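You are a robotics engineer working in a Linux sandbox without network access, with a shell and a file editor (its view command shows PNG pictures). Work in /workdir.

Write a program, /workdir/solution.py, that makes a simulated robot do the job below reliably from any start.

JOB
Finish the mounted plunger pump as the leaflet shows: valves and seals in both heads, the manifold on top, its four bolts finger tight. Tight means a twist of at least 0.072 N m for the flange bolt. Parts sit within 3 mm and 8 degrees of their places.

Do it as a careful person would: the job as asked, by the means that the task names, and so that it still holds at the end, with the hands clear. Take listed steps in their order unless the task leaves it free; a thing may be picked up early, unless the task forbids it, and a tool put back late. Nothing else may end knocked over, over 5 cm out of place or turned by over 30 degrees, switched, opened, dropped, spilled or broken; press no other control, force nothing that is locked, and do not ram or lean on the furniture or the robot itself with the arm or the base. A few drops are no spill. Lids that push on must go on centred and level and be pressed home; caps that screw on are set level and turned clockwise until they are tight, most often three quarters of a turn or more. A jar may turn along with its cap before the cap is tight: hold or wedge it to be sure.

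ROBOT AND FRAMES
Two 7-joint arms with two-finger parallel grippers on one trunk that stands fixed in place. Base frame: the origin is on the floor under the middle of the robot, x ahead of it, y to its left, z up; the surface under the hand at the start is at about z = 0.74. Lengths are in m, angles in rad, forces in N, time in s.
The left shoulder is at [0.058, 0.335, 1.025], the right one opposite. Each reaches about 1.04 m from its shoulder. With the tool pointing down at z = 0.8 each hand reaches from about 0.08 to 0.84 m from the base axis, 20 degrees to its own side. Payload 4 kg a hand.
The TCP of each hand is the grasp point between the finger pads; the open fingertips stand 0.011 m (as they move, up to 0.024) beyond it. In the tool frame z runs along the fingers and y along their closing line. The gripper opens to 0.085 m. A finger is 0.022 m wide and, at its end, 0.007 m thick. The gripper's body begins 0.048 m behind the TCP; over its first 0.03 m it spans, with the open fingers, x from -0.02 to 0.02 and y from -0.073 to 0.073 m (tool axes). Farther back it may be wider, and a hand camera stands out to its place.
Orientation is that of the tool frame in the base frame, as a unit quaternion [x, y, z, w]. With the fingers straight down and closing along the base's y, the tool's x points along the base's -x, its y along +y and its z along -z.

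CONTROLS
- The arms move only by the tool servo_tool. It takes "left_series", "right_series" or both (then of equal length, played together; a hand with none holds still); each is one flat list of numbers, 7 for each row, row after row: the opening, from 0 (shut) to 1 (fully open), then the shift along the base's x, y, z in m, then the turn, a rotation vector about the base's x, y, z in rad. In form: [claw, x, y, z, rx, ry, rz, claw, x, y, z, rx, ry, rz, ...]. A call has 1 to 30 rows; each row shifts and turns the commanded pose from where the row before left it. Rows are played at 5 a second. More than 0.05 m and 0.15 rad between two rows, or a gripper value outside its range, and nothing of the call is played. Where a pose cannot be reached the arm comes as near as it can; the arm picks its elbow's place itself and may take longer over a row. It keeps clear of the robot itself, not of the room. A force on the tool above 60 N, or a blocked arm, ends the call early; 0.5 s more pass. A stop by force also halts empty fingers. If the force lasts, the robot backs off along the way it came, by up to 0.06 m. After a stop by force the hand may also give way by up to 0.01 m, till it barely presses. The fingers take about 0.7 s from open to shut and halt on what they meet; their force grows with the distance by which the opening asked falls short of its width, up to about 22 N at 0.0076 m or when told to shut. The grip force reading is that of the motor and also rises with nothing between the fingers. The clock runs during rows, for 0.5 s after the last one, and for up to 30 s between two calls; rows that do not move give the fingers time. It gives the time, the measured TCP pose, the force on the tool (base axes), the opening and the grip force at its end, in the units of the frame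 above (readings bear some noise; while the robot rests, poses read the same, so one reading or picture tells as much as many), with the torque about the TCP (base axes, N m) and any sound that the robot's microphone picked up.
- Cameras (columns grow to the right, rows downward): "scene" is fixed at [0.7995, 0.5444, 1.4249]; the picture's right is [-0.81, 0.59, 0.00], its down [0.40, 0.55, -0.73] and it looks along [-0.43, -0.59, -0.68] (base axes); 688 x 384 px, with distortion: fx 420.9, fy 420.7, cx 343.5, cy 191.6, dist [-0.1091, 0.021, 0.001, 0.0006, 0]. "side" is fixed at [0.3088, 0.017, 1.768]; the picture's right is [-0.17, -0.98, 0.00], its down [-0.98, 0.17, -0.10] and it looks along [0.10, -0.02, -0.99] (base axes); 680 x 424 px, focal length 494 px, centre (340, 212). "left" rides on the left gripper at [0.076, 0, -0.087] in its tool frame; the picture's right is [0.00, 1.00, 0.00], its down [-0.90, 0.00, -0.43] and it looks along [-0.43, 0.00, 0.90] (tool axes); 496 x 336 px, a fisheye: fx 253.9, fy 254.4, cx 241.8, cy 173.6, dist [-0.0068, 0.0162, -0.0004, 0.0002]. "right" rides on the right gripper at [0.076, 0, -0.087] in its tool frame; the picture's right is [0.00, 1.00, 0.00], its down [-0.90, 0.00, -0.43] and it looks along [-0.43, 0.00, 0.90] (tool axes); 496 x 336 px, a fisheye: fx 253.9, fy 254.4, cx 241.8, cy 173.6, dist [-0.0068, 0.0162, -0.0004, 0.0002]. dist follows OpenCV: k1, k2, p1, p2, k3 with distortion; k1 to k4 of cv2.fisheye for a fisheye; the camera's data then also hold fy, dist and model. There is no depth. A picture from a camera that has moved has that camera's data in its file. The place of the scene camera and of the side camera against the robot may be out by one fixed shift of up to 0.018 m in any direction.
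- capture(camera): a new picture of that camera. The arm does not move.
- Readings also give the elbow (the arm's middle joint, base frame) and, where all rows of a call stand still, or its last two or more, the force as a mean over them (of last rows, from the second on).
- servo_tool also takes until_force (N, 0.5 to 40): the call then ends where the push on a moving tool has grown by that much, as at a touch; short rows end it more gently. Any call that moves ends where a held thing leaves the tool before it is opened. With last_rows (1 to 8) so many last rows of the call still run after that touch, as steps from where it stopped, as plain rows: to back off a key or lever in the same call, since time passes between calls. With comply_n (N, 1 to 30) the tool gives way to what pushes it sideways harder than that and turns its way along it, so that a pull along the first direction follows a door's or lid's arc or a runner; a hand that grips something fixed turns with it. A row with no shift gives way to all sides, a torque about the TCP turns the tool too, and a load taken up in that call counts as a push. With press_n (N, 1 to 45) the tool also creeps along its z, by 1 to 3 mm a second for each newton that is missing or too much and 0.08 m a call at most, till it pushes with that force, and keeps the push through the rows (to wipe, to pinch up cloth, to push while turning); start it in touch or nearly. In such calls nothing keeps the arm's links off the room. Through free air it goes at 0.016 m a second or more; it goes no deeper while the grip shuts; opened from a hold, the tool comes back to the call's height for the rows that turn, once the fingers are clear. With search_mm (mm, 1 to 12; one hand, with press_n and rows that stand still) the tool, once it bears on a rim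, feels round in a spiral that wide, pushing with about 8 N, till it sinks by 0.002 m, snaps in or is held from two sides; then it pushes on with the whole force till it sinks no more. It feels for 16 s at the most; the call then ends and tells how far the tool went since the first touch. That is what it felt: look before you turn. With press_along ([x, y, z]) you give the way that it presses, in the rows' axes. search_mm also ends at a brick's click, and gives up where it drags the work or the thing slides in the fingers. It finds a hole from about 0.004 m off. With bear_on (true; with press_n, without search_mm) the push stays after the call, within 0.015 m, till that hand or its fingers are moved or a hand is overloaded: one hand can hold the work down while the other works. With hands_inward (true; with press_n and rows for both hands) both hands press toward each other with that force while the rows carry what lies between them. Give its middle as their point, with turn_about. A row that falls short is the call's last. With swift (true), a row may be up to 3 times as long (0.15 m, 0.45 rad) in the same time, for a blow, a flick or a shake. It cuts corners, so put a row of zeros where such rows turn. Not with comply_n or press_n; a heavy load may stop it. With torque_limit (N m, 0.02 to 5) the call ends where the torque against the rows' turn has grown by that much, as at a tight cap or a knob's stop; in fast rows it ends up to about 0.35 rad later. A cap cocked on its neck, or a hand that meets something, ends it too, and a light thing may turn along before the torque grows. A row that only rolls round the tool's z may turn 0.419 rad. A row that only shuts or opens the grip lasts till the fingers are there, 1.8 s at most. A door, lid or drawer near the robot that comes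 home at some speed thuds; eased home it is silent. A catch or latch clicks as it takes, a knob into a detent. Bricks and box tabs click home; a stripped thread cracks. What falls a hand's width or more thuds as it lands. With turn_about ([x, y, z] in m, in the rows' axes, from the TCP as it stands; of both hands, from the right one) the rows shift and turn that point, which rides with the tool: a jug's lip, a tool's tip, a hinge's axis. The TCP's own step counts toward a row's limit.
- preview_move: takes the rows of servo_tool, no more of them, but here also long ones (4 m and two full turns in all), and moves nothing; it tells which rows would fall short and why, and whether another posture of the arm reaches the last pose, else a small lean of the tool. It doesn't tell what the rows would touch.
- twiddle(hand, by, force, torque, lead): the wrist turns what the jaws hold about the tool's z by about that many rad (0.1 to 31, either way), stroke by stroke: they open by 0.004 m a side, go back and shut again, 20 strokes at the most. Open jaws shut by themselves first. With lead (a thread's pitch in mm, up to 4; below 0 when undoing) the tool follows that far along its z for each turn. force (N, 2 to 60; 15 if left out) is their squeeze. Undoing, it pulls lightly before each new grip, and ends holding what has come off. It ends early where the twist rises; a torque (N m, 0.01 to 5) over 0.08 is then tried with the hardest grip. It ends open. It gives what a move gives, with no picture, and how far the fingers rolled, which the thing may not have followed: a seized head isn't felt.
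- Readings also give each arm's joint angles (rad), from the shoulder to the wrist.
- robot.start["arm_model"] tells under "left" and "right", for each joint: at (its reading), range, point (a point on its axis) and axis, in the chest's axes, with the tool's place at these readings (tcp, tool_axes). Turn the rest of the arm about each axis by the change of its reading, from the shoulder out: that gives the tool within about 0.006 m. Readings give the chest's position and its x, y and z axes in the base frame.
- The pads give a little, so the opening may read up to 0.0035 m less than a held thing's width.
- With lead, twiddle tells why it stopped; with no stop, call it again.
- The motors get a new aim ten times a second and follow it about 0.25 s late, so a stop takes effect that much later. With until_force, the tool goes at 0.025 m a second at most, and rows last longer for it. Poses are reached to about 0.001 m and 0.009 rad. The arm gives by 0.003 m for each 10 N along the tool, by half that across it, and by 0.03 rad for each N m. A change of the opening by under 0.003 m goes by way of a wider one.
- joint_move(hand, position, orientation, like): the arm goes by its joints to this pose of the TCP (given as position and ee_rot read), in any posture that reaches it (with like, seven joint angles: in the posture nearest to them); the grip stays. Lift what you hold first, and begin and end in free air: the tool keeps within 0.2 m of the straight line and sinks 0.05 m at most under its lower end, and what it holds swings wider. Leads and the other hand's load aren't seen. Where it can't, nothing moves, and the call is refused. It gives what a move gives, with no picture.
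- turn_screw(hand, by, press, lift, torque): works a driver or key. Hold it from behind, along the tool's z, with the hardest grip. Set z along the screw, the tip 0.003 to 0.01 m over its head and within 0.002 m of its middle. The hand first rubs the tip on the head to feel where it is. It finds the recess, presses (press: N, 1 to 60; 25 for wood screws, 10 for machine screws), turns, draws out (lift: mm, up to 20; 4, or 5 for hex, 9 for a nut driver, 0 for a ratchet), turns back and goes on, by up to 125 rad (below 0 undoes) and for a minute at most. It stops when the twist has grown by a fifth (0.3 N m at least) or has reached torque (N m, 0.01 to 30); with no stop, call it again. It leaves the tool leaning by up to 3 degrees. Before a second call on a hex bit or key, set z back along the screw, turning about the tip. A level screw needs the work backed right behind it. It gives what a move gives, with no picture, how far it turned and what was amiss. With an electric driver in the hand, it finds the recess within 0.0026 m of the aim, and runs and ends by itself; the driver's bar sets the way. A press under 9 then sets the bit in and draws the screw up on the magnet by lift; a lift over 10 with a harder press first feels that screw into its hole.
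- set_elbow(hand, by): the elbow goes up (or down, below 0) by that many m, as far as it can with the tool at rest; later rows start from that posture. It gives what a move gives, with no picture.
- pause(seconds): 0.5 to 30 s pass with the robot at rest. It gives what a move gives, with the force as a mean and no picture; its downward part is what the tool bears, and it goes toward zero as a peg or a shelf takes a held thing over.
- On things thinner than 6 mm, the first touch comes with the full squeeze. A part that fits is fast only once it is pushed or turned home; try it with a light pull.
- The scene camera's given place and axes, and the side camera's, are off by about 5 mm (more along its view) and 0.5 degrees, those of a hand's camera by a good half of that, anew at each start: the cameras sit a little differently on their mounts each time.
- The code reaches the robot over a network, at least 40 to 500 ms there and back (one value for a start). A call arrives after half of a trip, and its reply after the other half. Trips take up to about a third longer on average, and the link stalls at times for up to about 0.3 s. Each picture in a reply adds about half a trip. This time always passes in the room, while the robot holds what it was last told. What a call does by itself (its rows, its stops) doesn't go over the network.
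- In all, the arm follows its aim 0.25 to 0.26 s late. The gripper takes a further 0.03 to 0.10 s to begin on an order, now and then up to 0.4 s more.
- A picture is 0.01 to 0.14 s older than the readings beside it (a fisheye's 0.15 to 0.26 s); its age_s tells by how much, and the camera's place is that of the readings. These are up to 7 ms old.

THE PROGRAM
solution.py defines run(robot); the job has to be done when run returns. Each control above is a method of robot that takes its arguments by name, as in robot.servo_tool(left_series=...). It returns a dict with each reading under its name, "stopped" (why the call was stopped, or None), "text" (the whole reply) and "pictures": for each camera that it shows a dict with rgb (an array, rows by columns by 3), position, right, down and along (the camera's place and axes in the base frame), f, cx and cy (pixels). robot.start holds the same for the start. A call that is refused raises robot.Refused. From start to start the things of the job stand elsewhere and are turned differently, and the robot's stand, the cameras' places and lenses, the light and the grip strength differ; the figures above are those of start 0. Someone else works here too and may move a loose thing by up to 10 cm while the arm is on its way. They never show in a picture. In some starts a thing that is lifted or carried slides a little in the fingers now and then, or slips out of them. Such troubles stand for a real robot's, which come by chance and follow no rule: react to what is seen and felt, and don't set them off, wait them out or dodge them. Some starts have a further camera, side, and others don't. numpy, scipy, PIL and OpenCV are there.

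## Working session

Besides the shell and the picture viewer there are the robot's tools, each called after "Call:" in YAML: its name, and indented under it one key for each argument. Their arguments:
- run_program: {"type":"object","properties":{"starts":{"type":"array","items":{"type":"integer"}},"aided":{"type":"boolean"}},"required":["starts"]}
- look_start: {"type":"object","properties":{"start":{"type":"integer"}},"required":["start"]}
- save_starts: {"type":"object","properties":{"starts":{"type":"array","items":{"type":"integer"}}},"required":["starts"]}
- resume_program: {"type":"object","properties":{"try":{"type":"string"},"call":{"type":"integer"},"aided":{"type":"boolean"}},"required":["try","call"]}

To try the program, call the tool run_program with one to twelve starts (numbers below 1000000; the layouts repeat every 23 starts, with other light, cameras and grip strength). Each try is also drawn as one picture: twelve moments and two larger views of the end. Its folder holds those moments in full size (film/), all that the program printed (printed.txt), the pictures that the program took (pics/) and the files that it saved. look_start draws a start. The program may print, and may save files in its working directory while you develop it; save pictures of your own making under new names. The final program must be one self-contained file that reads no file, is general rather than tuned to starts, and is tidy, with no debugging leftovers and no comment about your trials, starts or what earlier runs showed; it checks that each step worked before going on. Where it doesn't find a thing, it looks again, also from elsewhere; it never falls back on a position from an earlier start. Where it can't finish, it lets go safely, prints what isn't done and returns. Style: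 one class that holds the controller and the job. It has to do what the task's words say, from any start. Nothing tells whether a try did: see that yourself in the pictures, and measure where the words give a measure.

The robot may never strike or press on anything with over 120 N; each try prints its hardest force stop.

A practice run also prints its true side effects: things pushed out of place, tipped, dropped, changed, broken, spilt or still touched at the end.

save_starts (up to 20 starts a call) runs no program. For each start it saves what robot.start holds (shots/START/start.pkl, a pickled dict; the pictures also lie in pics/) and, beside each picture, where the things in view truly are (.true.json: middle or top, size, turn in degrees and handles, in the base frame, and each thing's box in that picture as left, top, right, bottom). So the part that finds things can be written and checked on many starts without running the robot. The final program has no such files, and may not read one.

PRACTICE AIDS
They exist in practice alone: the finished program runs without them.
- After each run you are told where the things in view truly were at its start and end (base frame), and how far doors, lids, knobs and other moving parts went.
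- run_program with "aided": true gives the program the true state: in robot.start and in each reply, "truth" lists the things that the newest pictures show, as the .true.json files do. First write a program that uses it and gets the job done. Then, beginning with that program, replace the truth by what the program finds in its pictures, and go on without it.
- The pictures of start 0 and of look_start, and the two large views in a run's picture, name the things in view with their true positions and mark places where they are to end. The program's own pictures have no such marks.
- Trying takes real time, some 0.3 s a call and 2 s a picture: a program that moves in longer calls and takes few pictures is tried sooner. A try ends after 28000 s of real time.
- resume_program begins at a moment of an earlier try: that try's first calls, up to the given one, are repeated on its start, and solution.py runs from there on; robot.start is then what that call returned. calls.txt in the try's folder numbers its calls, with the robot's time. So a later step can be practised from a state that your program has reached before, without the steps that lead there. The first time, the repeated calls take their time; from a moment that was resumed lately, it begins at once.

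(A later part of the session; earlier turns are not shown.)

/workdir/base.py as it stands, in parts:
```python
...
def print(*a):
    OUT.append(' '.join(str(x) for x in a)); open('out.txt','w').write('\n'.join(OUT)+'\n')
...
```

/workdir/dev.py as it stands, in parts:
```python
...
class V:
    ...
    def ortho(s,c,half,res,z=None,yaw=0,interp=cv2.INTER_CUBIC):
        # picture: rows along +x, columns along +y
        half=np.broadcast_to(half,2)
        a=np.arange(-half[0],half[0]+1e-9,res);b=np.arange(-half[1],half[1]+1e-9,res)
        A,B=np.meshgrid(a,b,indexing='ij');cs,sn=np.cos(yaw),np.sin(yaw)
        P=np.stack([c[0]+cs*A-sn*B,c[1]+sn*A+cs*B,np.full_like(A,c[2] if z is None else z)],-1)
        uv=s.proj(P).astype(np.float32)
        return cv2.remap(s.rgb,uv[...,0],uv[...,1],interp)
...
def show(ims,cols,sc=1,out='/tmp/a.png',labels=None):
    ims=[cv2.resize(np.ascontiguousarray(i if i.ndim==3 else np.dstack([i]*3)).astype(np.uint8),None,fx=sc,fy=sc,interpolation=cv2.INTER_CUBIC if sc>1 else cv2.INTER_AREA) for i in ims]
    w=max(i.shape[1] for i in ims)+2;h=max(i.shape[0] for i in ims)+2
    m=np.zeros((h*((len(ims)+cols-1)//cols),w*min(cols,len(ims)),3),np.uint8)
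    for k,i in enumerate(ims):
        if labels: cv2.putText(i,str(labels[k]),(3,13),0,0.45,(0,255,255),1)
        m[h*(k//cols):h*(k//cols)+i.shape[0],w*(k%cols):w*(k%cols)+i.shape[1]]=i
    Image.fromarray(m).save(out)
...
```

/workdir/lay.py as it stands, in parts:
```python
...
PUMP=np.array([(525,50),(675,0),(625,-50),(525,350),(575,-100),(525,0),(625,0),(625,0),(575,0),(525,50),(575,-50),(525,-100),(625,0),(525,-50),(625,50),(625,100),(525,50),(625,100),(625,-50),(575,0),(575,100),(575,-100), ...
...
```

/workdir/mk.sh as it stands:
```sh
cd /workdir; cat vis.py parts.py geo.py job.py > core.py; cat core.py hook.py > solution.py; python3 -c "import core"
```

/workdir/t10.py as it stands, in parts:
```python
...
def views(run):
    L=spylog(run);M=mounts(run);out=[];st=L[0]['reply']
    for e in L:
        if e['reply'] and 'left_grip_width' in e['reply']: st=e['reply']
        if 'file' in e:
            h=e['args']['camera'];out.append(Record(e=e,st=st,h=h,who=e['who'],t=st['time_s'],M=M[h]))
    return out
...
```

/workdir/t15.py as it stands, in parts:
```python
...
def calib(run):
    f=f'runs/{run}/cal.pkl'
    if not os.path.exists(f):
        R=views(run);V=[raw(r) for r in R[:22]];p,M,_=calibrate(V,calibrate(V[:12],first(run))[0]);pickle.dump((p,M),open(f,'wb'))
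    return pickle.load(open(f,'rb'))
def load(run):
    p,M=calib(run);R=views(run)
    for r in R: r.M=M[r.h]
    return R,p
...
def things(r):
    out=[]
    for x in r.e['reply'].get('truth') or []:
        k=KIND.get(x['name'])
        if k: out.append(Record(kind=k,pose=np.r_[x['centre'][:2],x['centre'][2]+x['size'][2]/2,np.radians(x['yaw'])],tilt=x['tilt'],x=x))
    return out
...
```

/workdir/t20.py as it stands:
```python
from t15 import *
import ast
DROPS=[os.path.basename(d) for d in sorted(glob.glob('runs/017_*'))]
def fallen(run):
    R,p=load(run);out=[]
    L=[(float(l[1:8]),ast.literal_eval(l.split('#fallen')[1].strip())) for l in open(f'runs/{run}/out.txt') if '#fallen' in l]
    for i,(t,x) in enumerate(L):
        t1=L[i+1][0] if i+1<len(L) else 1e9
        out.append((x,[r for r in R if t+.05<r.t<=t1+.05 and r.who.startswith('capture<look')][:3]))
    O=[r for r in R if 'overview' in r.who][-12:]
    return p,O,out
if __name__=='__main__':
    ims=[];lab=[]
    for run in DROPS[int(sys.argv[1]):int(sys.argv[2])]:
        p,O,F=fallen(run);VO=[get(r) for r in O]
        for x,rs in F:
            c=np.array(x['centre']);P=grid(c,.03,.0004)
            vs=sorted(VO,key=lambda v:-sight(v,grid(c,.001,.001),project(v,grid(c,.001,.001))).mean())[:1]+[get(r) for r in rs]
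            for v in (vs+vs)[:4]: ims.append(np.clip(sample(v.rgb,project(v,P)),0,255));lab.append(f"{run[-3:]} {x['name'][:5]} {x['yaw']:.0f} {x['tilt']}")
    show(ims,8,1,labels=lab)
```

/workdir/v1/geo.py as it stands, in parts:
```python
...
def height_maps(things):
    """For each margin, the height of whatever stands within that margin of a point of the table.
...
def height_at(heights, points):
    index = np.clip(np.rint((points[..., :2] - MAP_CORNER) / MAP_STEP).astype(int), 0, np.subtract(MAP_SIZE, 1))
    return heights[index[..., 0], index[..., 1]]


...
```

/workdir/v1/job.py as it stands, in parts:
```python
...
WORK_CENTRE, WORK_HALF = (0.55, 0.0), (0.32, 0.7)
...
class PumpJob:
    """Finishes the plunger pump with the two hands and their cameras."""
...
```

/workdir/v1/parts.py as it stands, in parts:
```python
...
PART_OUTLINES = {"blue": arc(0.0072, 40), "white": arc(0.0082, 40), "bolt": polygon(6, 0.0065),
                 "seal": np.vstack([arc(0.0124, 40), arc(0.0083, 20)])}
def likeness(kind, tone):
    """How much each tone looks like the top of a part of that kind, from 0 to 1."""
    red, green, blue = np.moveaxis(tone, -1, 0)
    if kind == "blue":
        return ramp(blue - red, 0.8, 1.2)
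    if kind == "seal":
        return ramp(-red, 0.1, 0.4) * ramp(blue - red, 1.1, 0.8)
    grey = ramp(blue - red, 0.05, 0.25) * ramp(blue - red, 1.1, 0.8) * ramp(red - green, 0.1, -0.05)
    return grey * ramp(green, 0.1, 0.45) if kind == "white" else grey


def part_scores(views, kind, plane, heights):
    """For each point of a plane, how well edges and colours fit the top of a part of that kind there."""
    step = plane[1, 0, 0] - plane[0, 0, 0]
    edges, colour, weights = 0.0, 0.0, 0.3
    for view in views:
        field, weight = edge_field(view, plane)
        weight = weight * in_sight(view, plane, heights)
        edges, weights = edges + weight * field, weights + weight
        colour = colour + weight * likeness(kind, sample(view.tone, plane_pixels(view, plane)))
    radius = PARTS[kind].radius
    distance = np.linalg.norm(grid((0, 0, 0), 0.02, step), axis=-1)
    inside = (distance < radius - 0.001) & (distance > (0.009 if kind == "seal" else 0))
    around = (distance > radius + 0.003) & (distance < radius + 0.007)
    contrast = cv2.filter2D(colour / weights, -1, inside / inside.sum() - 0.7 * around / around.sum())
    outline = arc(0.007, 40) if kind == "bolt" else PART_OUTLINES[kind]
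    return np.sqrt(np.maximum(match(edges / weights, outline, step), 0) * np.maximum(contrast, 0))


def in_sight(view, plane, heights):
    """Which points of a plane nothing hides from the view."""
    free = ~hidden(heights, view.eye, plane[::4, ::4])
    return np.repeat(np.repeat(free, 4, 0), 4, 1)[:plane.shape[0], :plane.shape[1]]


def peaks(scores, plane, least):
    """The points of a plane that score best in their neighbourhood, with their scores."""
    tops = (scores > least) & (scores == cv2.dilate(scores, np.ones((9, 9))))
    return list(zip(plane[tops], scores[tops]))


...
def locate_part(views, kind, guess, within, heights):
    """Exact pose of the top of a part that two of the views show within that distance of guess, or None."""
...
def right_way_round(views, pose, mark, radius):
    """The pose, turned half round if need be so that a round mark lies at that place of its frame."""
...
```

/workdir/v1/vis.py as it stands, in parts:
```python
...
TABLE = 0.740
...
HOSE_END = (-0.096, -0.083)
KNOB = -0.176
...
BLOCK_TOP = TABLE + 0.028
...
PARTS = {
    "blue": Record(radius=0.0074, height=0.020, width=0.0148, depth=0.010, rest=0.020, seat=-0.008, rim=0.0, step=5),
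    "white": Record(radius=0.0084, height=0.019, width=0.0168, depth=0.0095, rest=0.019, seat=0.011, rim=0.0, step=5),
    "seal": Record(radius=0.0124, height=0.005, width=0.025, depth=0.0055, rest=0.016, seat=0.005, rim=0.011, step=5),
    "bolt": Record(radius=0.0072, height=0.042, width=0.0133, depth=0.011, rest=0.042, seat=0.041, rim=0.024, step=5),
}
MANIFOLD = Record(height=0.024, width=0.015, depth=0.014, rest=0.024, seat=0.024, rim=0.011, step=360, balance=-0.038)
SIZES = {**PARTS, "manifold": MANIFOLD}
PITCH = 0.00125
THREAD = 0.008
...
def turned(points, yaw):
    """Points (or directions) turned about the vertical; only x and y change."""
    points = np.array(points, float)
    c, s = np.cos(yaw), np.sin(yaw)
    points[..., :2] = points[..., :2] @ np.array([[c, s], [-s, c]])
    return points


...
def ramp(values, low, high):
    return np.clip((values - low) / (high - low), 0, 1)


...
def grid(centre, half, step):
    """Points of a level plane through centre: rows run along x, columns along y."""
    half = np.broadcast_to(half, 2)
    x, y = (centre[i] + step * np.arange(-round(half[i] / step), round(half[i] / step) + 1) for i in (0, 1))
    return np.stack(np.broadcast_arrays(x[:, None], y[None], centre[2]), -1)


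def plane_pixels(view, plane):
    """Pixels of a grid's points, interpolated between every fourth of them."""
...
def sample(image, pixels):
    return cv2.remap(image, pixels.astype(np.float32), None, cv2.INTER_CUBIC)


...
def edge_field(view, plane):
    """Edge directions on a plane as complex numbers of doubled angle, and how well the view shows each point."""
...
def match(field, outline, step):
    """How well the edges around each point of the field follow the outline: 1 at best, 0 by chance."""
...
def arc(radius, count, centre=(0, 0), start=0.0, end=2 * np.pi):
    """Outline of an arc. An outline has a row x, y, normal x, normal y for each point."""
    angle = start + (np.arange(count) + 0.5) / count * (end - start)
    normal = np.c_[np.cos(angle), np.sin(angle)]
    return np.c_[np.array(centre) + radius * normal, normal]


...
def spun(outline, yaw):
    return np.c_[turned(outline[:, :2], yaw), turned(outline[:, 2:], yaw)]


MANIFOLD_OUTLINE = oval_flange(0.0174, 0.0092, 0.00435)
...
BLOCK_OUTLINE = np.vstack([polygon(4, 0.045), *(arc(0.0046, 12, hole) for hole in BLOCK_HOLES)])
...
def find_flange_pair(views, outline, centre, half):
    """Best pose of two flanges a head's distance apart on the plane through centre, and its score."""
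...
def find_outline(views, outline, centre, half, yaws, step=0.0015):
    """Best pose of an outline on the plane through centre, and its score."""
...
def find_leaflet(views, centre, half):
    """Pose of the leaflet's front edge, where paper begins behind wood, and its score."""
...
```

View /tmp/a.png

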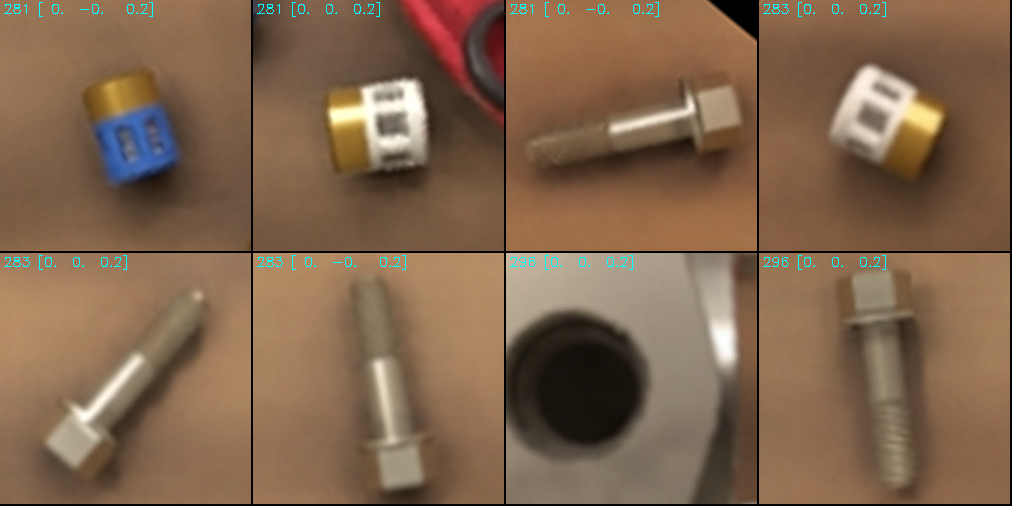

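```bash
cd /workdir && python3 - <<'EOF'
import re
s=open('vis.py').read()
s=s.replace('''SIZES = {**PARTS, "manifold": MANIFOLD}
''','''# Parts that lie on their side. Their pose is over a point NECK from their top end, with x toward their foot.
# pieces: colour, length and radius of each; rise: the angle that stands them up.
FALLEN = {
    "fallen blue": Record(upright="blue", width=0.0148, height=0.0148, rest=0.0148, step=180, rise=np.pi / 2,
                          pieces=[("blue", 0.012, 0.0074), ("brass", 0.008, 0.0074)]),
    "fallen white": Record(upright="white", width=0.0168, height=0.0168, rest=0.0168, step=180, rise=np.pi / 2,
                           pieces=[("white", 0.012, 0.0084), ("brass", 0.007, 0.0084)]),
    "fallen bolt": Record(upright="bolt", width=0.014, height=0.013, rest=0.013, step=180, rise=np.radians(85),
                          pieces=[("bolt", 0.010, 0.0072), ("bolt", 0.032, 0.004)]),
}
NECK = 0.005
SIZES = {**PARTS, **FALLEN, "manifold": MANIFOLD}
''')
open('vis.py','w').write(s)
s=open('parts.py').read()
s=s.replace('''    if kind == "seal":
        return ramp(-red''','''    if kind == "brass":
        return ramp(green - blue, 0.1, 0.35) * ramp(red - green, 0.2, 0.08)
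    if kind == "seal":
        return ramp(-red''')
a=s.index('def part_scores');b=s.index('def in_sight')
s=s[:a]+'''def evidence(views, colours, plane, heights):
    """The edges on a plane, and how much its points look like each of the colours, as means over the views."""
    edges, likes, weights = 0.0, 0.0, 0.3
    for view in views:
        field, weight = edge_field(view, plane)
        weight = weight * in_sight(view, plane, heights)
        tone = sample(view.tone, plane_pixels(view, plane))
        edges, weights = edges + weight * field, weights + weight
        likes = likes + weight * np.array([likeness(colour, tone) for colour in colours])
    return edges / weights, likes / weights


def contrast(values, inside, around):
    """By how much the values inside a shape at each point exceed those around it."""
    return np.maximum(cv2.filter2D(values, -1, inside / inside.sum() - 0.7 * around / around.sum()), 0)


def part_scores(views, kind, plane, heights):
    """For each point of a plane, how well edges and colours fit the top of an upright part of that kind there."""
    step = plane[1, 0, 0] - plane[0, 0, 0]
    edges, (like,) = evidence(views, [kind], plane, heights)
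    radius = PARTS[kind].radius
    distance = np.linalg.norm(grid((0, 0, 0), 0.02, step), axis=-1)
    inside = (distance < radius - 0.001) & (distance > (0.009 if kind == "seal" else 0))
    around = (distance > radius + 0.003) & (distance < radius + 0.007)
    outline = arc(0.007, 40) if kind == "bolt" else PART_OUTLINES[kind]
    return np.sqrt(np.maximum(match(edges, outline, step), 0) * contrast(like, inside, around))


def fallen_scores(views, kind, plane, heights, yaws):
    """For each yaw and each point of a plane, how well edges and colours fit a part on its side there."""
    step = plane[1, 0, 0] - plane[0, 0, 0]
    colours, lengths, radii = zip(*FALLEN[kind].pieces)
    edges, likes = evidence(views, colours, plane, heights)
    ends = np.cumsum([-NECK, *lengths])
    outline = np.vstack([[(x, side * radius, 0, 1) for side in (1, -1) for x in np.arange(start + 0.001, end, 0.001)]
                         + [(x, y, 1, 0) for y in np.arange(0.001 - radius, radius, 0.001)]
                         for x, start, end, radius in zip(ends[::2], ends, ends[1:], radii)])
    scores = []
    for yaw in yaws:
        x, y, _ = np.moveaxis(turned(grid((0, 0, 0), ends[-1] + 0.008, step), -yaw), -1, 0)
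        gaps = [np.max([start - x, x - end, np.abs(y) - radius], 0) for start, end, radius in zip(ends, ends[1:], radii)]
        around = (np.minimum(*gaps) > 0.003) & (np.minimum(*gaps) < 0.007)
        first, second = (contrast(like, gap < -0.001, around) for like, gap in zip(likes, gaps))
        scores.append(np.sqrt(np.maximum(match(edges, spun(outline, yaw), step), 0) * np.sqrt(first * second)))
    return np.array(scores)


'''+s[b:]
open('parts.py','w').write(s)
EOF
sh mk.sh; cat > t23.py <<'EOF'
from t20 import *
import io,contextlib
class Rb: start={}
def scene(run,V):
    R,p=load(run);J=PumpJob(Rb);J.mounts=calib(run)[1]
    V0=[get(r) for r in R[:22]]
    J.pump=Record(kind='pump',pose=right_way_round(V0,p,(*HOSE_END,-.027),.0115));J.fixed.append(J.pump)
    pose,sc=find_leaflet(V0[:12],(*WORK_CENTRE,TABLE),WORK_HALF);J.fixed.append(Record(kind='leaflet',pose=pose))
    for kind, outline, top, yaws in (("block", BLOCK_OUTLINE, BLOCK_TOP, np.radians(np.arange(-45, 45, 3))),("dish", arc(0.083, 120), TABLE + 0.013, [0.0])):
        J.loose.append(Record(kind=kind,pose=find_outline(V0[:12], outline, (*WORK_CENTRE, top), WORK_HALF, yaws)[0]))
    pose, score = find_flange_pair(V or V0, MANIFOLD_OUTLINE, (*WORK_CENTRE, TABLE + MANIFOLD.rest), WORK_HALF)
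    J.loose.append(Record(kind="manifold", pose=right_way_round(V or V0, pose, (0, KNOB, 0.024), 0.0158)))
    return J.fixed+J.loose
def cached(run,V=None):
    f=f'runs/{run}/scene.pkl'
    if not os.path.exists(f): pickle.dump(scene(run,V),open(f,'wb'))
    return pickle.load(open(f,'rb'))
def alltruth(O):
    T={}
    for r in O:
        for t in things(r): T[tuple(np.round(t.x['centre'],2))]=t
    return [t for t in T.values() if t.kind in PARTS]
if __name__=='__main__':
  for run in DROPS[int(sys.argv[1])::2]:
    p,O,F=fallen(run);V=[get(r) for r in O];H=height_maps(cached(run,V))[0];T=alltruth(O);t0=time.time();C=[]
    yaws=np.radians(np.arange(0,360,15))
    for kind in FALLEN:
        P=grid((*WORK_CENTRE,TABLE+FALLEN[kind].height/2),WORK_HALF,.0012);S=fallen_scores(V,kind,P,H,yaws).max(0)*(height_at(H,P)<TABLE+.006)
        C+=[(kind,q,s) for q,s in peaks(S,P,.25)]
    for kind,z in [(k,PARTS[k].rest+.001) for k in PARTS]+[('seal',.005)]:
        P=grid((*WORK_CENTRE,TABLE+z),WORK_HALF,.0012);S=part_scores(V,kind,P,H)*((height_at(H,P)<TABLE+.006)|(abs(height_at(H,P)-BLOCK_TOP)<.001))
        C+=[(kind+('flat' if z<.01 else ''),q,s) for q,s in peaks(S,P,.25)]
    C.sort(key=lambda c:-c[2]);used=set();out=[f'{run} {time.time()-t0:.0f}s']
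    for t in T:
        near=[i for i,c in enumerate(C) if np.linalg.norm(c[1][:2]-t.pose[:2])<(.025 if t.kind=='bolt' and t.tilt else .013)];used|=set(near)
        out.append(f"  {t.kind} t{t.tilt} z{t.x['centre'][2]}: "+', '.join(f'{C[i][0]} {C[i][2]:.2f}' for i in near[:3]))
    out.append('  false: '+', '.join(f'{c[0]} {(c[1][:2]*1000).round()} {c[2]:.2f}' for i,c in enumerate(C) if i not in used and c[2]>.3)[:300])
    print('\n'.join(out),flush=True)
EOF
export OMP_NUM_THREADS=1; python3 t23.py 0 > f0.txt & python3 t23.py 1 > f1.txt; wait; cat f0.txt f1.txt
```

```text
017_start276 53s
  blue t180 z0.75: seal 0.38
  white t90 z0.749: fallen white 0.51, white 0.34, fallen bolt 0.30
  seal t0 z0.742: sealflat 0.63, seal 0.37
  blue t0 z0.75: blue 0.81, sealflat 0.35, seal 0.33
  white t90 z0.749: white 0.62, fallen white 0.45, sealflat 0.27
  seal t0 z0.753: seal 0.62, sealflat 0.50
  bolt t0 z0.761: bolt 0.69, fallen bolt 0.29
  bolt t0 z0.761: bolt 0.67
  bolt t0 z0.761: bolt 0.69
  bolt t0 z0.761: bolt 0.65
  false: fallen bolt [232.   7.] 0.41, fallen bolt [ 232. -130.] 0.41, fallen bolt [ 232. -282.] 0.40, fallen bolt [ 232. -114.] 0.40, white [ 699. -545.] 0.40, fallen bolt [232. 125.] 0.40, fallen bolt [232. 288.] 0.40, fallen bolt [232. 260.] 0.40, fallen bolt [232. 149.] 0.40, fallen bolt [231. -38.] 0.39
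017_start283 62s
  blue t0 z0.754: blue 0.79
  white t90 z0.748: white 0.59, fallen white 0.50, fallen bolt 0.26
  seal t180 z0.742: sealflat 0.60, seal 0.40
  blue t0 z0.75: blue 0.82, seal 0.49, sealflat 0.36
  white t90 z0.749: white 0.61, fallen white 0.52, fallen bolt 0.26
  seal t0 z0.753: seal 0.60, sealflat 0.43
  bolt t0 z0.761: bolt 0.71
  bolt t85 z0.745: fallen bolt 0.61, fallen bolt 0.54
  bolt t0 z0.761: bolt 0.68
  bolt t85 z0.745: fallen bolt 0.55, fallen bolt 0.48, sealflat 0.30
  false: fallen bolt [689. -77.] 0.51, fallen bolt [676. 151.] 0.49, fallen bolt [675. 184.] 0.48, fallen bolt [688. -44.] 0.47, fallen bolt [686.  61.] 0.47, fallen bolt [681. 109.] 0.47, fallen bolt [676. 176.] 0.47, fallen bolt [681. 116.] 0.46, fallen bolt [867. -71.] 0.46, fallen bolt [680.  89.] 0.45, 
017_start289 69s
  blue t90 z0.748: fallen blue 0.46, blue 0.40, sealflat 0.40
  white t90 z0.748: fallen white 0.32, fallen bolt 0.29, sealflat 0.28
  seal t0 z0.753: seal 0.68, sealflat 0.52
  blue t0 z0.75: blue 0.79, sealflat 0.41, seal 0.38
  white t90 z0.749: fallen white 0.51, white 0.49, bolt 0.31
  seal t0 z0.753: seal 0.69, sealflat 0.51
  bolt t85 z0.745: fallen bolt 0.58, fallen bolt 0.49
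  bolt t0 z0.761: bolt 0.69
  bolt t0 z0.761: bolt 0.71
  bolt t0 z0.761: bolt 0.72
  false: fallen bolt [762. 121.] 0.52, fallen bolt [684.  97.] 0.48, fallen bolt [730. 112.] 0.48, fallen bolt [599.  74.] 0.47, fallen bolt [699. 102.] 0.47, fallen bolt [665.  91.] 0.46, fallen bolt [648.  86.] 0.46, fallen bolt [747. 116.] 0.46, fallen bolt [712. 106.] 0.46, fallen bolt [567.  43.] 0.45, 
017_start281 53s
  blue t90 z0.748: fallen blue 0.49, blue 0.45, sealflat 0.43
  white t90 z0.749: white 0.61, fallen white 0.48, sealflat 0.27
  seal t152 z0.752: seal 0.51, sealflat 0.34
  blue t0 z0.75: blue 0.85, seal 0.39, sealflat 0.30
  white t90 z0.748: bolt 0.35, fallen bolt 0.27, sealflat 0.26
  seal t0 z0.753: seal 0.74, sealflat 0.48
  bolt t0 z0.761: bolt 0.64
  bolt t85 z0.753: 
  bolt t0 z0.761: bolt 0.69
  bolt t85 z0.745: fallen bolt 0.59, fallen bolt 0.50
  false: fallen bolt [ 765. -104.] 0.51, fallen bolt [736. -92.] 0.45, fallen bolt [684. -76.] 0.44, fallen bolt [677. -73.] 0.44, fallen bolt [627. -56.] 0.43, fallen bolt [690. -78.] 0.43, fallen bolt [704. -83.] 0.43, fallen bolt [717. -88.] 0.42, fallen bolt [ 754. -101.] 0.42, fallen bolt [660. -66.] 0.
017_start285 64s
  blue t90 z0.748: fallen blue 0.48, blue 0.45, seal 0.38
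  white t90 z0.749: white 0.67, fallen white 0.45, fallen bolt 0.36
  seal t155 z0.751: sealflat 0.58, seal 0.56
  blue t0 z0.75: blue 0.80, seal 0.32, sealflat 0.29
  white t0 z0.753: white 0.89, bolt 0.29
  seal t0 z0.753: seal 0.53, sealflat 0.43
  bolt t0 z0.761: bolt 0.67
  bolt t0 z0.761: bolt 0.72
  bolt t85 z0.745: fallen bolt 0.53, fallen bolt 0.49, white 0.25
  bolt t0 z0.761: bolt 0.77, white 0.28
  false: fallen bolt [230. 140.] 0.48, fallen bolt [231. 278.] 0.46, fallen bolt [ 231. -140.] 0.45, fallen bolt [231.  -1.] 0.45, fallen bolt [231. 318.] 0.45, fallen bolt [230. 178.] 0.44, fallen bolt [ 231. -102.] 0.43, fallen bolt [ 231. -277.] 0.42, fallen bolt [ 231. -259.] 0.42, white [ 693. -545.] 0.
017_start296 70s
  blue t0 z0.75: blue 0.82, sealflat 0.44, seal 0.40
  white t0 z0.75: white 0.91, bolt 0.26
  seal t0 z0.753: seal 0.55, sealflat 0.47
  blue t90 z0.748: 
  white t90 z0.749: white 0.72, fallen white 0.51, fallen bolt 0.30
  seal t0 z0.753: seal 0.50, sealflat 0.40
  bolt t0 z0.761: bolt 0.69
  bolt t85 z0.745: fallen bolt 0.54, fallen bolt 0.49
  bolt t0 z0.761: bolt 0.64
  bolt t0 z0.761: bolt 0.62
  false: fallen bolt [732. -25.] 0.41, fallen bolt [280. -49.] 0.39, fallen bolt [ 280. -187.] 0.38, fallen bolt [275. 554.] 0.38, fallen bolt [720.  11.] 0.38, fallen bolt [ 280. -232.] 0.38, fallen bolt [280. -96.] 0.38, fallen bolt [280. -83.] 0.38, white [ 712. -498.] 0.37, fallen bolt [280. 101.] 0.37, 
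```

```bash
cd /workdir && cat > t24.py <<'EOF'
from dev import *
from lay import PUMP
ims=[]
for s in (0,1,3,7,11,20):
    c='side' if os.path.exists(f'shots/{s}/pics/000_side.png') else 'scene'
    im=load(f'shots/{s}/pics/000_{c}').ortho(np.r_[PUMP[s],.74],(.45,.75),.003).copy()
    cv2.rectangle(im,(int((.75-.6)/.003),int((.45-.295)/.003)),(int((.75+.6)/.003),int((.45+.3)/.003)),(0,255,0),1);ims.append(im)
show(ims,2,1)
EOF
python3 t24.py
```

```text
(no output)
```

View /tmp/a.png

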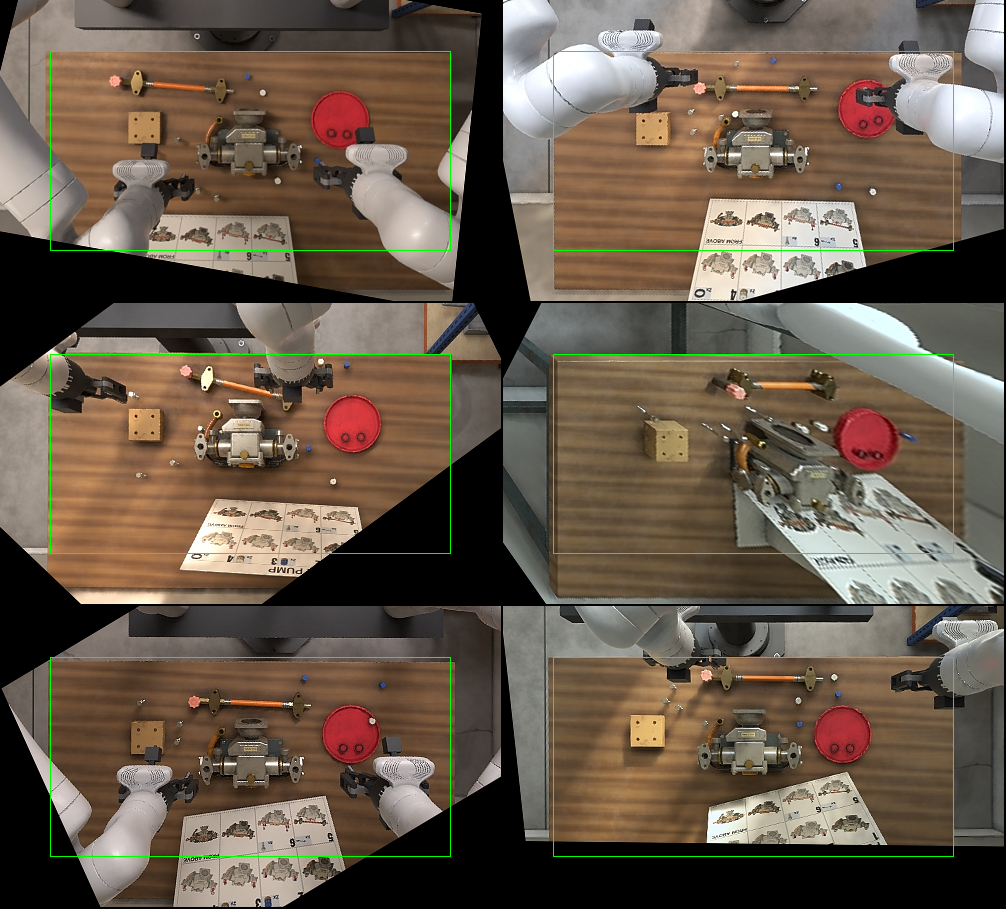

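```bash
cd /workdir && python3 - <<'EOF'
s=open('parts.py').read()
a=s.index('def contrast');b=s.index('def in_sight')
s=s[:a]+'''def mean_over(values, shape):
    """The mean of the values under a shape laid at each point."""
    return cv2.filter2D(values, -1, shape / shape.sum())


def part_scores(views, kind, plane, heights):
    """For each point of a plane, how well edges and colours fit the top of an upright part of that kind there."""
    step = plane[1, 0, 0] - plane[0, 0, 0]
    edges, (like,) = evidence(views, [kind], plane, heights)
    radius = PARTS[kind].radius
    distance = np.linalg.norm(grid((0, 0, 0), 0.02, step), axis=-1)
    inside = (distance < radius - 0.001) & (distance > (0.009 if kind == "seal" else 0))
    around = (distance > radius + 0.003) & (distance < radius + 0.007)
    contrast = mean_over(like, inside) - 0.7 * mean_over(like, around)
    outline = arc(0.007, 40) if kind == "bolt" else PART_OUTLINES[kind]
    return np.sqrt(np.maximum(match(edges, outline, step), 0) * np.maximum(contrast, 0))


def fallen_scores(views, kind, plane, heights, yaws):
    """For each yaw and each point of a plane, how well edges and colours fit a part on its side there."""
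    step = plane[1, 0, 0] - plane[0, 0, 0]
    colours, lengths, radii = zip(*FALLEN[kind].pieces)
    edges, likes = evidence(views, colours, plane, heights)
    ends = np.cumsum([-NECK, *lengths])
    outline = np.vstack([[(x, side * radius, 0, 1) for side in (1, -1) for x in np.arange(start + 0.001, end, 0.001)]
                         + [(x, y, 1, 0) for y in np.arange(0.001 - radius, radius, 0.001)]
                         for x, start, end, radius in zip(ends[::2], ends, ends[1:], radii)])
    scores = []
    for yaw in yaws:
        x, y, _ = np.moveaxis(turned(grid((0, 0, 0), ends[-1] + 0.008, step), -yaw), -1, 0)
        gaps = [np.max([start - x, x - end, np.abs(y) - radius], 0) for start, end, radius in zip(ends, ends[1:], radii)]
        around = (np.minimum(*gaps) > 0.002) & (np.minimum(*gaps) < 0.006)
        terms = [match(edges, spun(outline, yaw), step)]
        for like, gap, beyond in zip(likes, gaps, (x < ends[0], x > ends[2])):
            beside = np.max([mean_over(like, around & side & (gap < 0.006)) for side in (y > 0, y < 0, beyond)], 0)
            terms.append(mean_over(like, gap < -0.001) - beside)
        scores.append(np.cbrt(np.maximum(terms, 0).prod(0)))
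    return np.array(scores)


'''+s[b:]
open('parts.py','w').write(s)
EOF
sh mk.sh; export OMP_NUM_THREADS=1; python3 t23.py 0 > f0.txt & python3 t23.py 1 > f1.txt; wait; cat f0.txt f1.txt | grep -v " t0 z0.761: bolt 0...$" | cut -c1-200
```

```text
017_start276 56s
  blue t180 z0.75: seal 0.38
  white t90 z0.749: fallen white 0.48, white 0.34, fallen bolt 0.30
  seal t0 z0.742: sealflat 0.63, seal 0.37
  blue t0 z0.75: blue 0.81, sealflat 0.35, seal 0.33
  white t90 z0.749: white 0.62, fallen white 0.43, sealflat 0.27
  seal t0 z0.753: seal 0.62, sealflat 0.50
  false: white [ 699. -545.] 0.40, seal [ 341. -302.] 0.39, fallen bolt [574.  -2.] 0.34, bolt [ 690. -530.] 0.34, sealflat [ 342. -308.] 0.33, fallen bolt [ 710. -250.] 0.33, bolt [236.   0.] 0.32, f
017_start283 49s
  blue t0 z0.754: blue 0.79
  white t90 z0.748: white 0.59, fallen white 0.48, fallen bolt 0.26
  seal t180 z0.742: sealflat 0.60, seal 0.40
  blue t0 z0.75: blue 0.82, seal 0.49, sealflat 0.36
  white t90 z0.749: white 0.61, fallen white 0.51, fallen bolt 0.26
  seal t0 z0.753: seal 0.60, sealflat 0.43
  bolt t85 z0.745: fallen bolt 0.60, fallen bolt 0.52
  bolt t85 z0.745: fallen bolt 0.58, fallen bolt 0.48, sealflat 0.30
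  false: fallen bolt [676. 149.] 0.43, fallen bolt [675. 184.] 0.39, fallen bolt [677. 164.] 0.37, fallen bolt [854. -71.] 0.37, fallen bolt [867. -71.] 0.37, fallen bolt [832. -76.] 0.35, white [ 729
017_start289 44s
  blue t90 z0.748: fallen blue 0.45, blue 0.40, sealflat 0.40
  white t90 z0.748: fallen bolt 0.29, sealflat 0.28, fallen white 0.27
  seal t0 z0.753: seal 0.68, sealflat 0.52
  blue t0 z0.75: blue 0.79, sealflat 0.41, seal 0.38
  white t90 z0.749: fallen white 0.51, white 0.49, bolt 0.31
  seal t0 z0.753: seal 0.69, sealflat 0.51
  bolt t85 z0.745: fallen bolt 0.60, fallen bolt 0.50
  false: fallen bolt [762. 121.] 0.51, fallen bolt [730. 113.] 0.45, fallen bolt [682.  97.] 0.43, fallen bolt [599.  74.] 0.43, fallen bolt [648.  88.] 0.43, fallen bolt [696. 102.] 0.42, fallen bolt
017_start281 56s
  blue t90 z0.748: fallen blue 0.54, blue 0.45, sealflat 0.43
  white t90 z0.749: white 0.61, fallen white 0.47, sealflat 0.27
  seal t152 z0.752: seal 0.51, sealflat 0.34
  blue t0 z0.75: blue 0.85, seal 0.39, sealflat 0.30
  white t90 z0.748: bolt 0.35, sealflat 0.26
  seal t0 z0.753: seal 0.74, sealflat 0.48
  bolt t85 z0.753: 
  bolt t85 z0.745: fallen bolt 0.61, fallen bolt 0.50
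  false: white [ 696. -592.] 0.38, white [ 756. -102.] 0.35, fallen bolt [574.  54.] 0.34, fallen bolt [ 768. -104.] 0.34, fallen bolt [ 231. -264.] 0.33, bolt [ 688. -574.] 0.33, fallen bolt [ 231. -
017_start285 49s
  blue t90 z0.748: fallen blue 0.47, blue 0.45, seal 0.38
  white t90 z0.749: white 0.67, fallen white 0.42, fallen bolt 0.33
  seal t155 z0.751: sealflat 0.58, seal 0.56
  blue t0 z0.75: blue 0.80, seal 0.32, sealflat 0.29
  white t0 z0.753: white 0.89, bolt 0.29
  seal t0 z0.753: seal 0.53, sealflat 0.43
  bolt t85 z0.745: fallen bolt 0.56, fallen bolt 0.49, white 0.25
  bolt t0 z0.761: bolt 0.77, white 0.28
  false: white [ 693. -545.] 0.41, fallen bolt [230. 148.] 0.40, fallen bolt [566. 143.] 0.38, fallen bolt [ 230. -125.] 0.38, fallen bolt [ 231. -140.] 0.37, fallen bolt [ 230. -259.] 0.37, fallen bo
017_start296 44s
  blue t0 z0.75: blue 0.82, sealflat 0.44, seal 0.40
  white t0 z0.75: white 0.91, bolt 0.26
  seal t0 z0.753: seal 0.55, sealflat 0.47
  blue t90 z0.748: 
  white t90 z0.749: white 0.72, fallen white 0.55, fallen bolt 0.29
  seal t0 z0.753: seal 0.50, sealflat 0.40
  bolt t85 z0.745: fallen bolt 0.56, fallen bolt 0.53
  false: fallen bolt [720.  11.] 0.38, white [ 712. -498.] 0.37, fallen bolt [729. -20.] 0.37, fallen bolt [726. -10.] 0.36, fallen bolt [717.  25.] 0.35, fallen bolt [702.  80.] 0.35, fallen bolt [71
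```

```bash
cd /workdir && for k in seal blue white bolt; do echo $k; grep -h "#located $k (" runs/016_*/out.txt | python3 -c "
import sys,re,numpy as np
Z=[eval(re.findall(r'array\((\[.*?\])\)',l)[0])[2] for l in sys.stdin];print(sorted(np.round(np.array(Z)*1000-740,1).tolist()))"; done; grep -h -A3 "#plan seal" runs/016_start255/out.txt | cut -c1-150
```

```text
seal
[15.1, 15.2, 15.2, 15.5, 15.5, 15.6, 15.7, 15.8, 16.0, 16.0, 16.1, 16.1, 16.2, 16.2, 16.2, 16.2, 16.3, 16.3, 16.3, 16.4, 16.5, 16.6]
blue
[17.3, 19.3, 19.8, 19.8, 19.8, 19.9, 19.9, 20.0, 20.0, 20.0, 20.0, 20.0, 20.0, 20.1, 20.1, 20.1, 20.1, 20.1, 20.2, 20.2, 20.2, 20.2, 20.3, 20.4, 23.4, 24.1, 24.2, 90.1]
white
[18.6, 18.7, 18.7, 18.9, 19.0, 19.0, 19.0, 19.1, 19.1, 19.1, 19.2, 19.2, 19.2, 19.2, 19.3, 19.3, 19.3, 19.3, 19.4, 19.4, 20.2, 23.4, 23.5]
bolt
[40.8, 41.3, 41.3, 41.3, 41.3, 41.4, 41.5, 41.5, 41.6, 41.6, 41.6, 41.7, 41.7, 41.7, 41.7, 41.8, 41.8, 41.8, 41.8, 41.8, 41.8, 41.9, 41.9, 41.9, 41.9, 41.9, 41.9, 41.9, 41.9, 41.9, 42.0, 42.0, 42.0, 42.0, 42.0, 42.0, 42.0, 42.1, 42.2, 42.2, 42.6, 42.8, 42.9, 47.3, 47.6, 47.7, 47.8, 48.1, 48.4]
[  300.6] #plan seal 2.69 [ 0.671  0.246  0.751  2.007 -0.262] left t-0.262 t1.571 o0.000 d0.005 o0.039 c1.309
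[  310.1] #at pick [ 0.2  0.3  1.4  7.6 -0.3] 0.0249
[  317.9] #insert [-0.5  0.   0.4  4.9 -1.3]
[  331.7] #touch -0.3
--
[  342.7] #plan seal 1.09 [0.68  0.291 0.751 3.49  0.   ] left t0.000 t1.571 o0.000 d0.005 o0.039 c0.000
[  351.7] #at pick [-0.7  0.6 -0.4 -1.  -5.9] 0.0251
[  358.5] #insert [-1.5 -1.   8.7 -0.9 -7.9]
[  365.8] #search [ 0.4 -1.6 -1.  -0.9 -2.3] : it sank and bears again, or is held from two sides; the comm
```

```bash
cd /workdir && cat > t25.py <<'EOF'
from t23 import *
def best(V,kind,c,H,z):
    if kind in FALLEN:
        w=.037 if 'bolt' in kind else .015;P=grid(np.r_[c[:2],z-FALLEN[kind].height/2],w+.04,.001);Y=np.radians(np.arange(0,360,5))
        S=fallen_scores(V,kind,P,H,Y)*(np.linalg.norm(P[...,:2]-c[:2],axis=-1)<w);i=np.unravel_index(S.argmax(),S.shape);return S.max(),np.r_[P[i[1:]],Y[i[0]]]
    P=grid(np.r_[c[:2],z],.032,.0006);S=part_scores(V,kind,P,H)*(np.linalg.norm(P[...,:2]-c[:2],axis=-1)<.012)
    return S.max(),P[np.unravel_index(S.argmax(),S.shape)]
def both(V,kind,c,H):
    fl=min(height_at(H,c),TABLE+.006)
    if kind=='seal': return [best(V,kind,c,H,TABLE+h) for h in(.005,.01,.016)]
    return [best(V,k,c,H,fl+SIZES[k].rest) for k in(kind,'fallen '+kind)]
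if sys.argv[1]=='d':
  for run in DROPS:
    p,O,F=fallen(run);H=height_maps(cached(run))[0]
    for x,rs in F:
        k=KIND[x['name']];c=np.array(x['centre']);t=time.time();B=both([get(r) for r in rs[:2]],k,c,H);s=''
        if k!='seal':
            q=B[1][1];L=PARTS[k].height;m=q[:2]+turned([L/2-NECK,0],q[3]);s=f'mid err {(m-c[:2])*1000} yaw {np.degrees(q[3]):.0f}'
        else:
            i=np.argmax([b[0] for b in B]);q=locate_part([get(r) for r in rs[:2]],k,B[i][1],.004,H);s=None if q is None else (q[:3]-c)*1000
        print(run[-3:],k,x['tilt'],[round(float(b[0]),2) for b in B],s,f'{time.time()-t:.1f}s',flush=True)
else:
  res={k:[] for k in PARTS}
  for run in RUNS[12:]:
    R,p=load(run);H=height_maps([t for t in cached(run) if t.kind!='manifold'])[0]
    for l in open(f'runs/{run}/out.txt'):
        m=re.match(r'\[ *([\d.]+)\] #located (blue|white|bolt|seal) \(array\((\[.*?\])\)',l)
        if not m: continue
        c=np.array(eval(m[3]))[:3];rs=[r for r in R if r.t<=float(m[1])+.06][-2:]
        if c[2]>.8: continue
        res[m[2]].append(tuple(int(100*b[0]) for b in both([get(r) for r in rs],m[2],c,H)))
  for k in res: print(k,sorted(res[k],key=lambda r:-r[1]/(r[0]+1e-9))[:22])
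EOF
export OMP_NUM_THREADS=1; python3 t25.py d > f0.txt & timeout 560 python3 t25.py s > f1.txt; wait; cat f0.txt f1.txt
```

```text
276 blue 180 [0.1, 0.22] mid err [-2.  -0.6] yaw 5 1.6s
276 white 90 [0.41, 0.57] mid err [ 1.3 -0.8] yaw 15 1.5s
276 seal 0 [0.72, 0.61, 0.5] [0.4 0.4 2.6] 0.2s
276 white 90 [0.49, 0.65] mid err [0.4 0.5] yaw 85 1.5s
281 blue 90 [0.58, 0.67] mid err [-0.7  1.3] yaw 200 1.8s
281 white 90 [0.45, 0.63] mid err [-0.2  0.6] yaw 280 1.7s
281 seal 152 [0.45, 0.7, 0.62] [ 1.   0.6 -1.6] 0.3s
281 white 90 [0.0, 0.0] mid err [7.2 3.7] yaw 285 1.7s
281 bolt 85 [0.32, 0.46] mid err [10. 15.] yaw 270 3.0s
281 bolt 85 [0.18, 0.6] mid err [ 1.1 -0.5] yaw 285 2.8s
283 white 90 [0.54, 0.73] mid err [ 0.9 -0.3] yaw 330 1.6s
283 seal 180 [0.67, 0.58, 0.47] [0.  0.4 2.7] 0.3s
283 white 90 [0.55, 0.69] mid err [-0.8  1.9] yaw 60 1.7s
283 bolt 85 [0.21, 0.57] mid err [0.7 0.3] yaw 135 3.0s
283 bolt 85 [0.22, 0.6] mid err [1.2 1.2] yaw 190 2.8s
285 blue 90 [0.5, 0.67] mid err [-0.7  0.3] yaw 250 1.3s
285 white 90 [0.44, 0.69] mid err [-0.5  0.2] yaw 110 1.5s
285 seal 155 [0.73, 0.8, 0.74] [-1.2 -0.8 -0.9] 0.2s
285 bolt 85 [0.22, 0.63] mid err [-0.3  0.7] yaw 230 2.2s
289 blue 90 [0.48, 0.71] mid err [-0.1 -0.1] yaw 80 1.2s
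289 white 90 [0.27, 0.35] mid err [ 0.5 -0.8] yaw 110 1.4s
289 white 90 [0.43, 0.75] mid err [-1.6  1.2] yaw 350 1.6s
289 bolt 85 [0.21, 0.51] mid err [0.1 0.5] yaw 75 2.3s
296 blue 90 [0.0, 0.0] mid err [-50. -55.] yaw 0 1.6s
296 white 90 [0.54, 0.7] mid err [ 0.1 -0.4] yaw 230 1.1s
296 bolt 85 [0.26, 0.59] mid err [0.8 0.8] yaw 10 2.1s
blue [(34, 59), (48, 72), (80, 26), (90, 28), (88, 27), (91, 27), (90, 25), (91, 25), (91, 24), (89, 23), (90, 23), (91, 23), (88, 22), (90, 21), (91, 21), (90, 20), (91, 20), (92, 20), (87, 18), (91, 18), (90, 17), (90, 16)]
white [(92, 34), (93, 34), (93, 33), (93, 32), (94, 31), (94, 30), (94, 29), (94, 28), (94, 28), (94, 28), (95, 28), (95, 28), (95, 28), (95, 27), (94, 26), (93, 25), (95, 25), (93, 24), (95, 24), (92, 23), (93, 18), (95, 0)]
seal [(64, 81, 77), (74, 86, 89), (74, 86, 88), (73, 84, 83), (73, 84, 85), (74, 85, 79), (74, 85, 83), (75, 86, 86), (76, 87, 86), (76, 87, 87), (77, 88, 86), (70, 80, 79), (77, 87, 85), (78, 88, 86), (78, 88, 89), (78, 88, 88), (76, 85, 81), (77, 86, 83), (78, 87, 89), (79, 88, 89), (79, 87, 84), (83, 88, 84)]
bolt [(62, 44), (77, 33), (64, 25), (69, 25), (61, 22), (70, 25), (59, 21), (68, 24), (67, 23), (59, 20), (70, 23), (64, 21), (65, 21), (72, 23), (72, 22), (66, 20), (76, 23), (70, 21), (57, 17), (74, 22), (72, 21), (66, 19)]
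```

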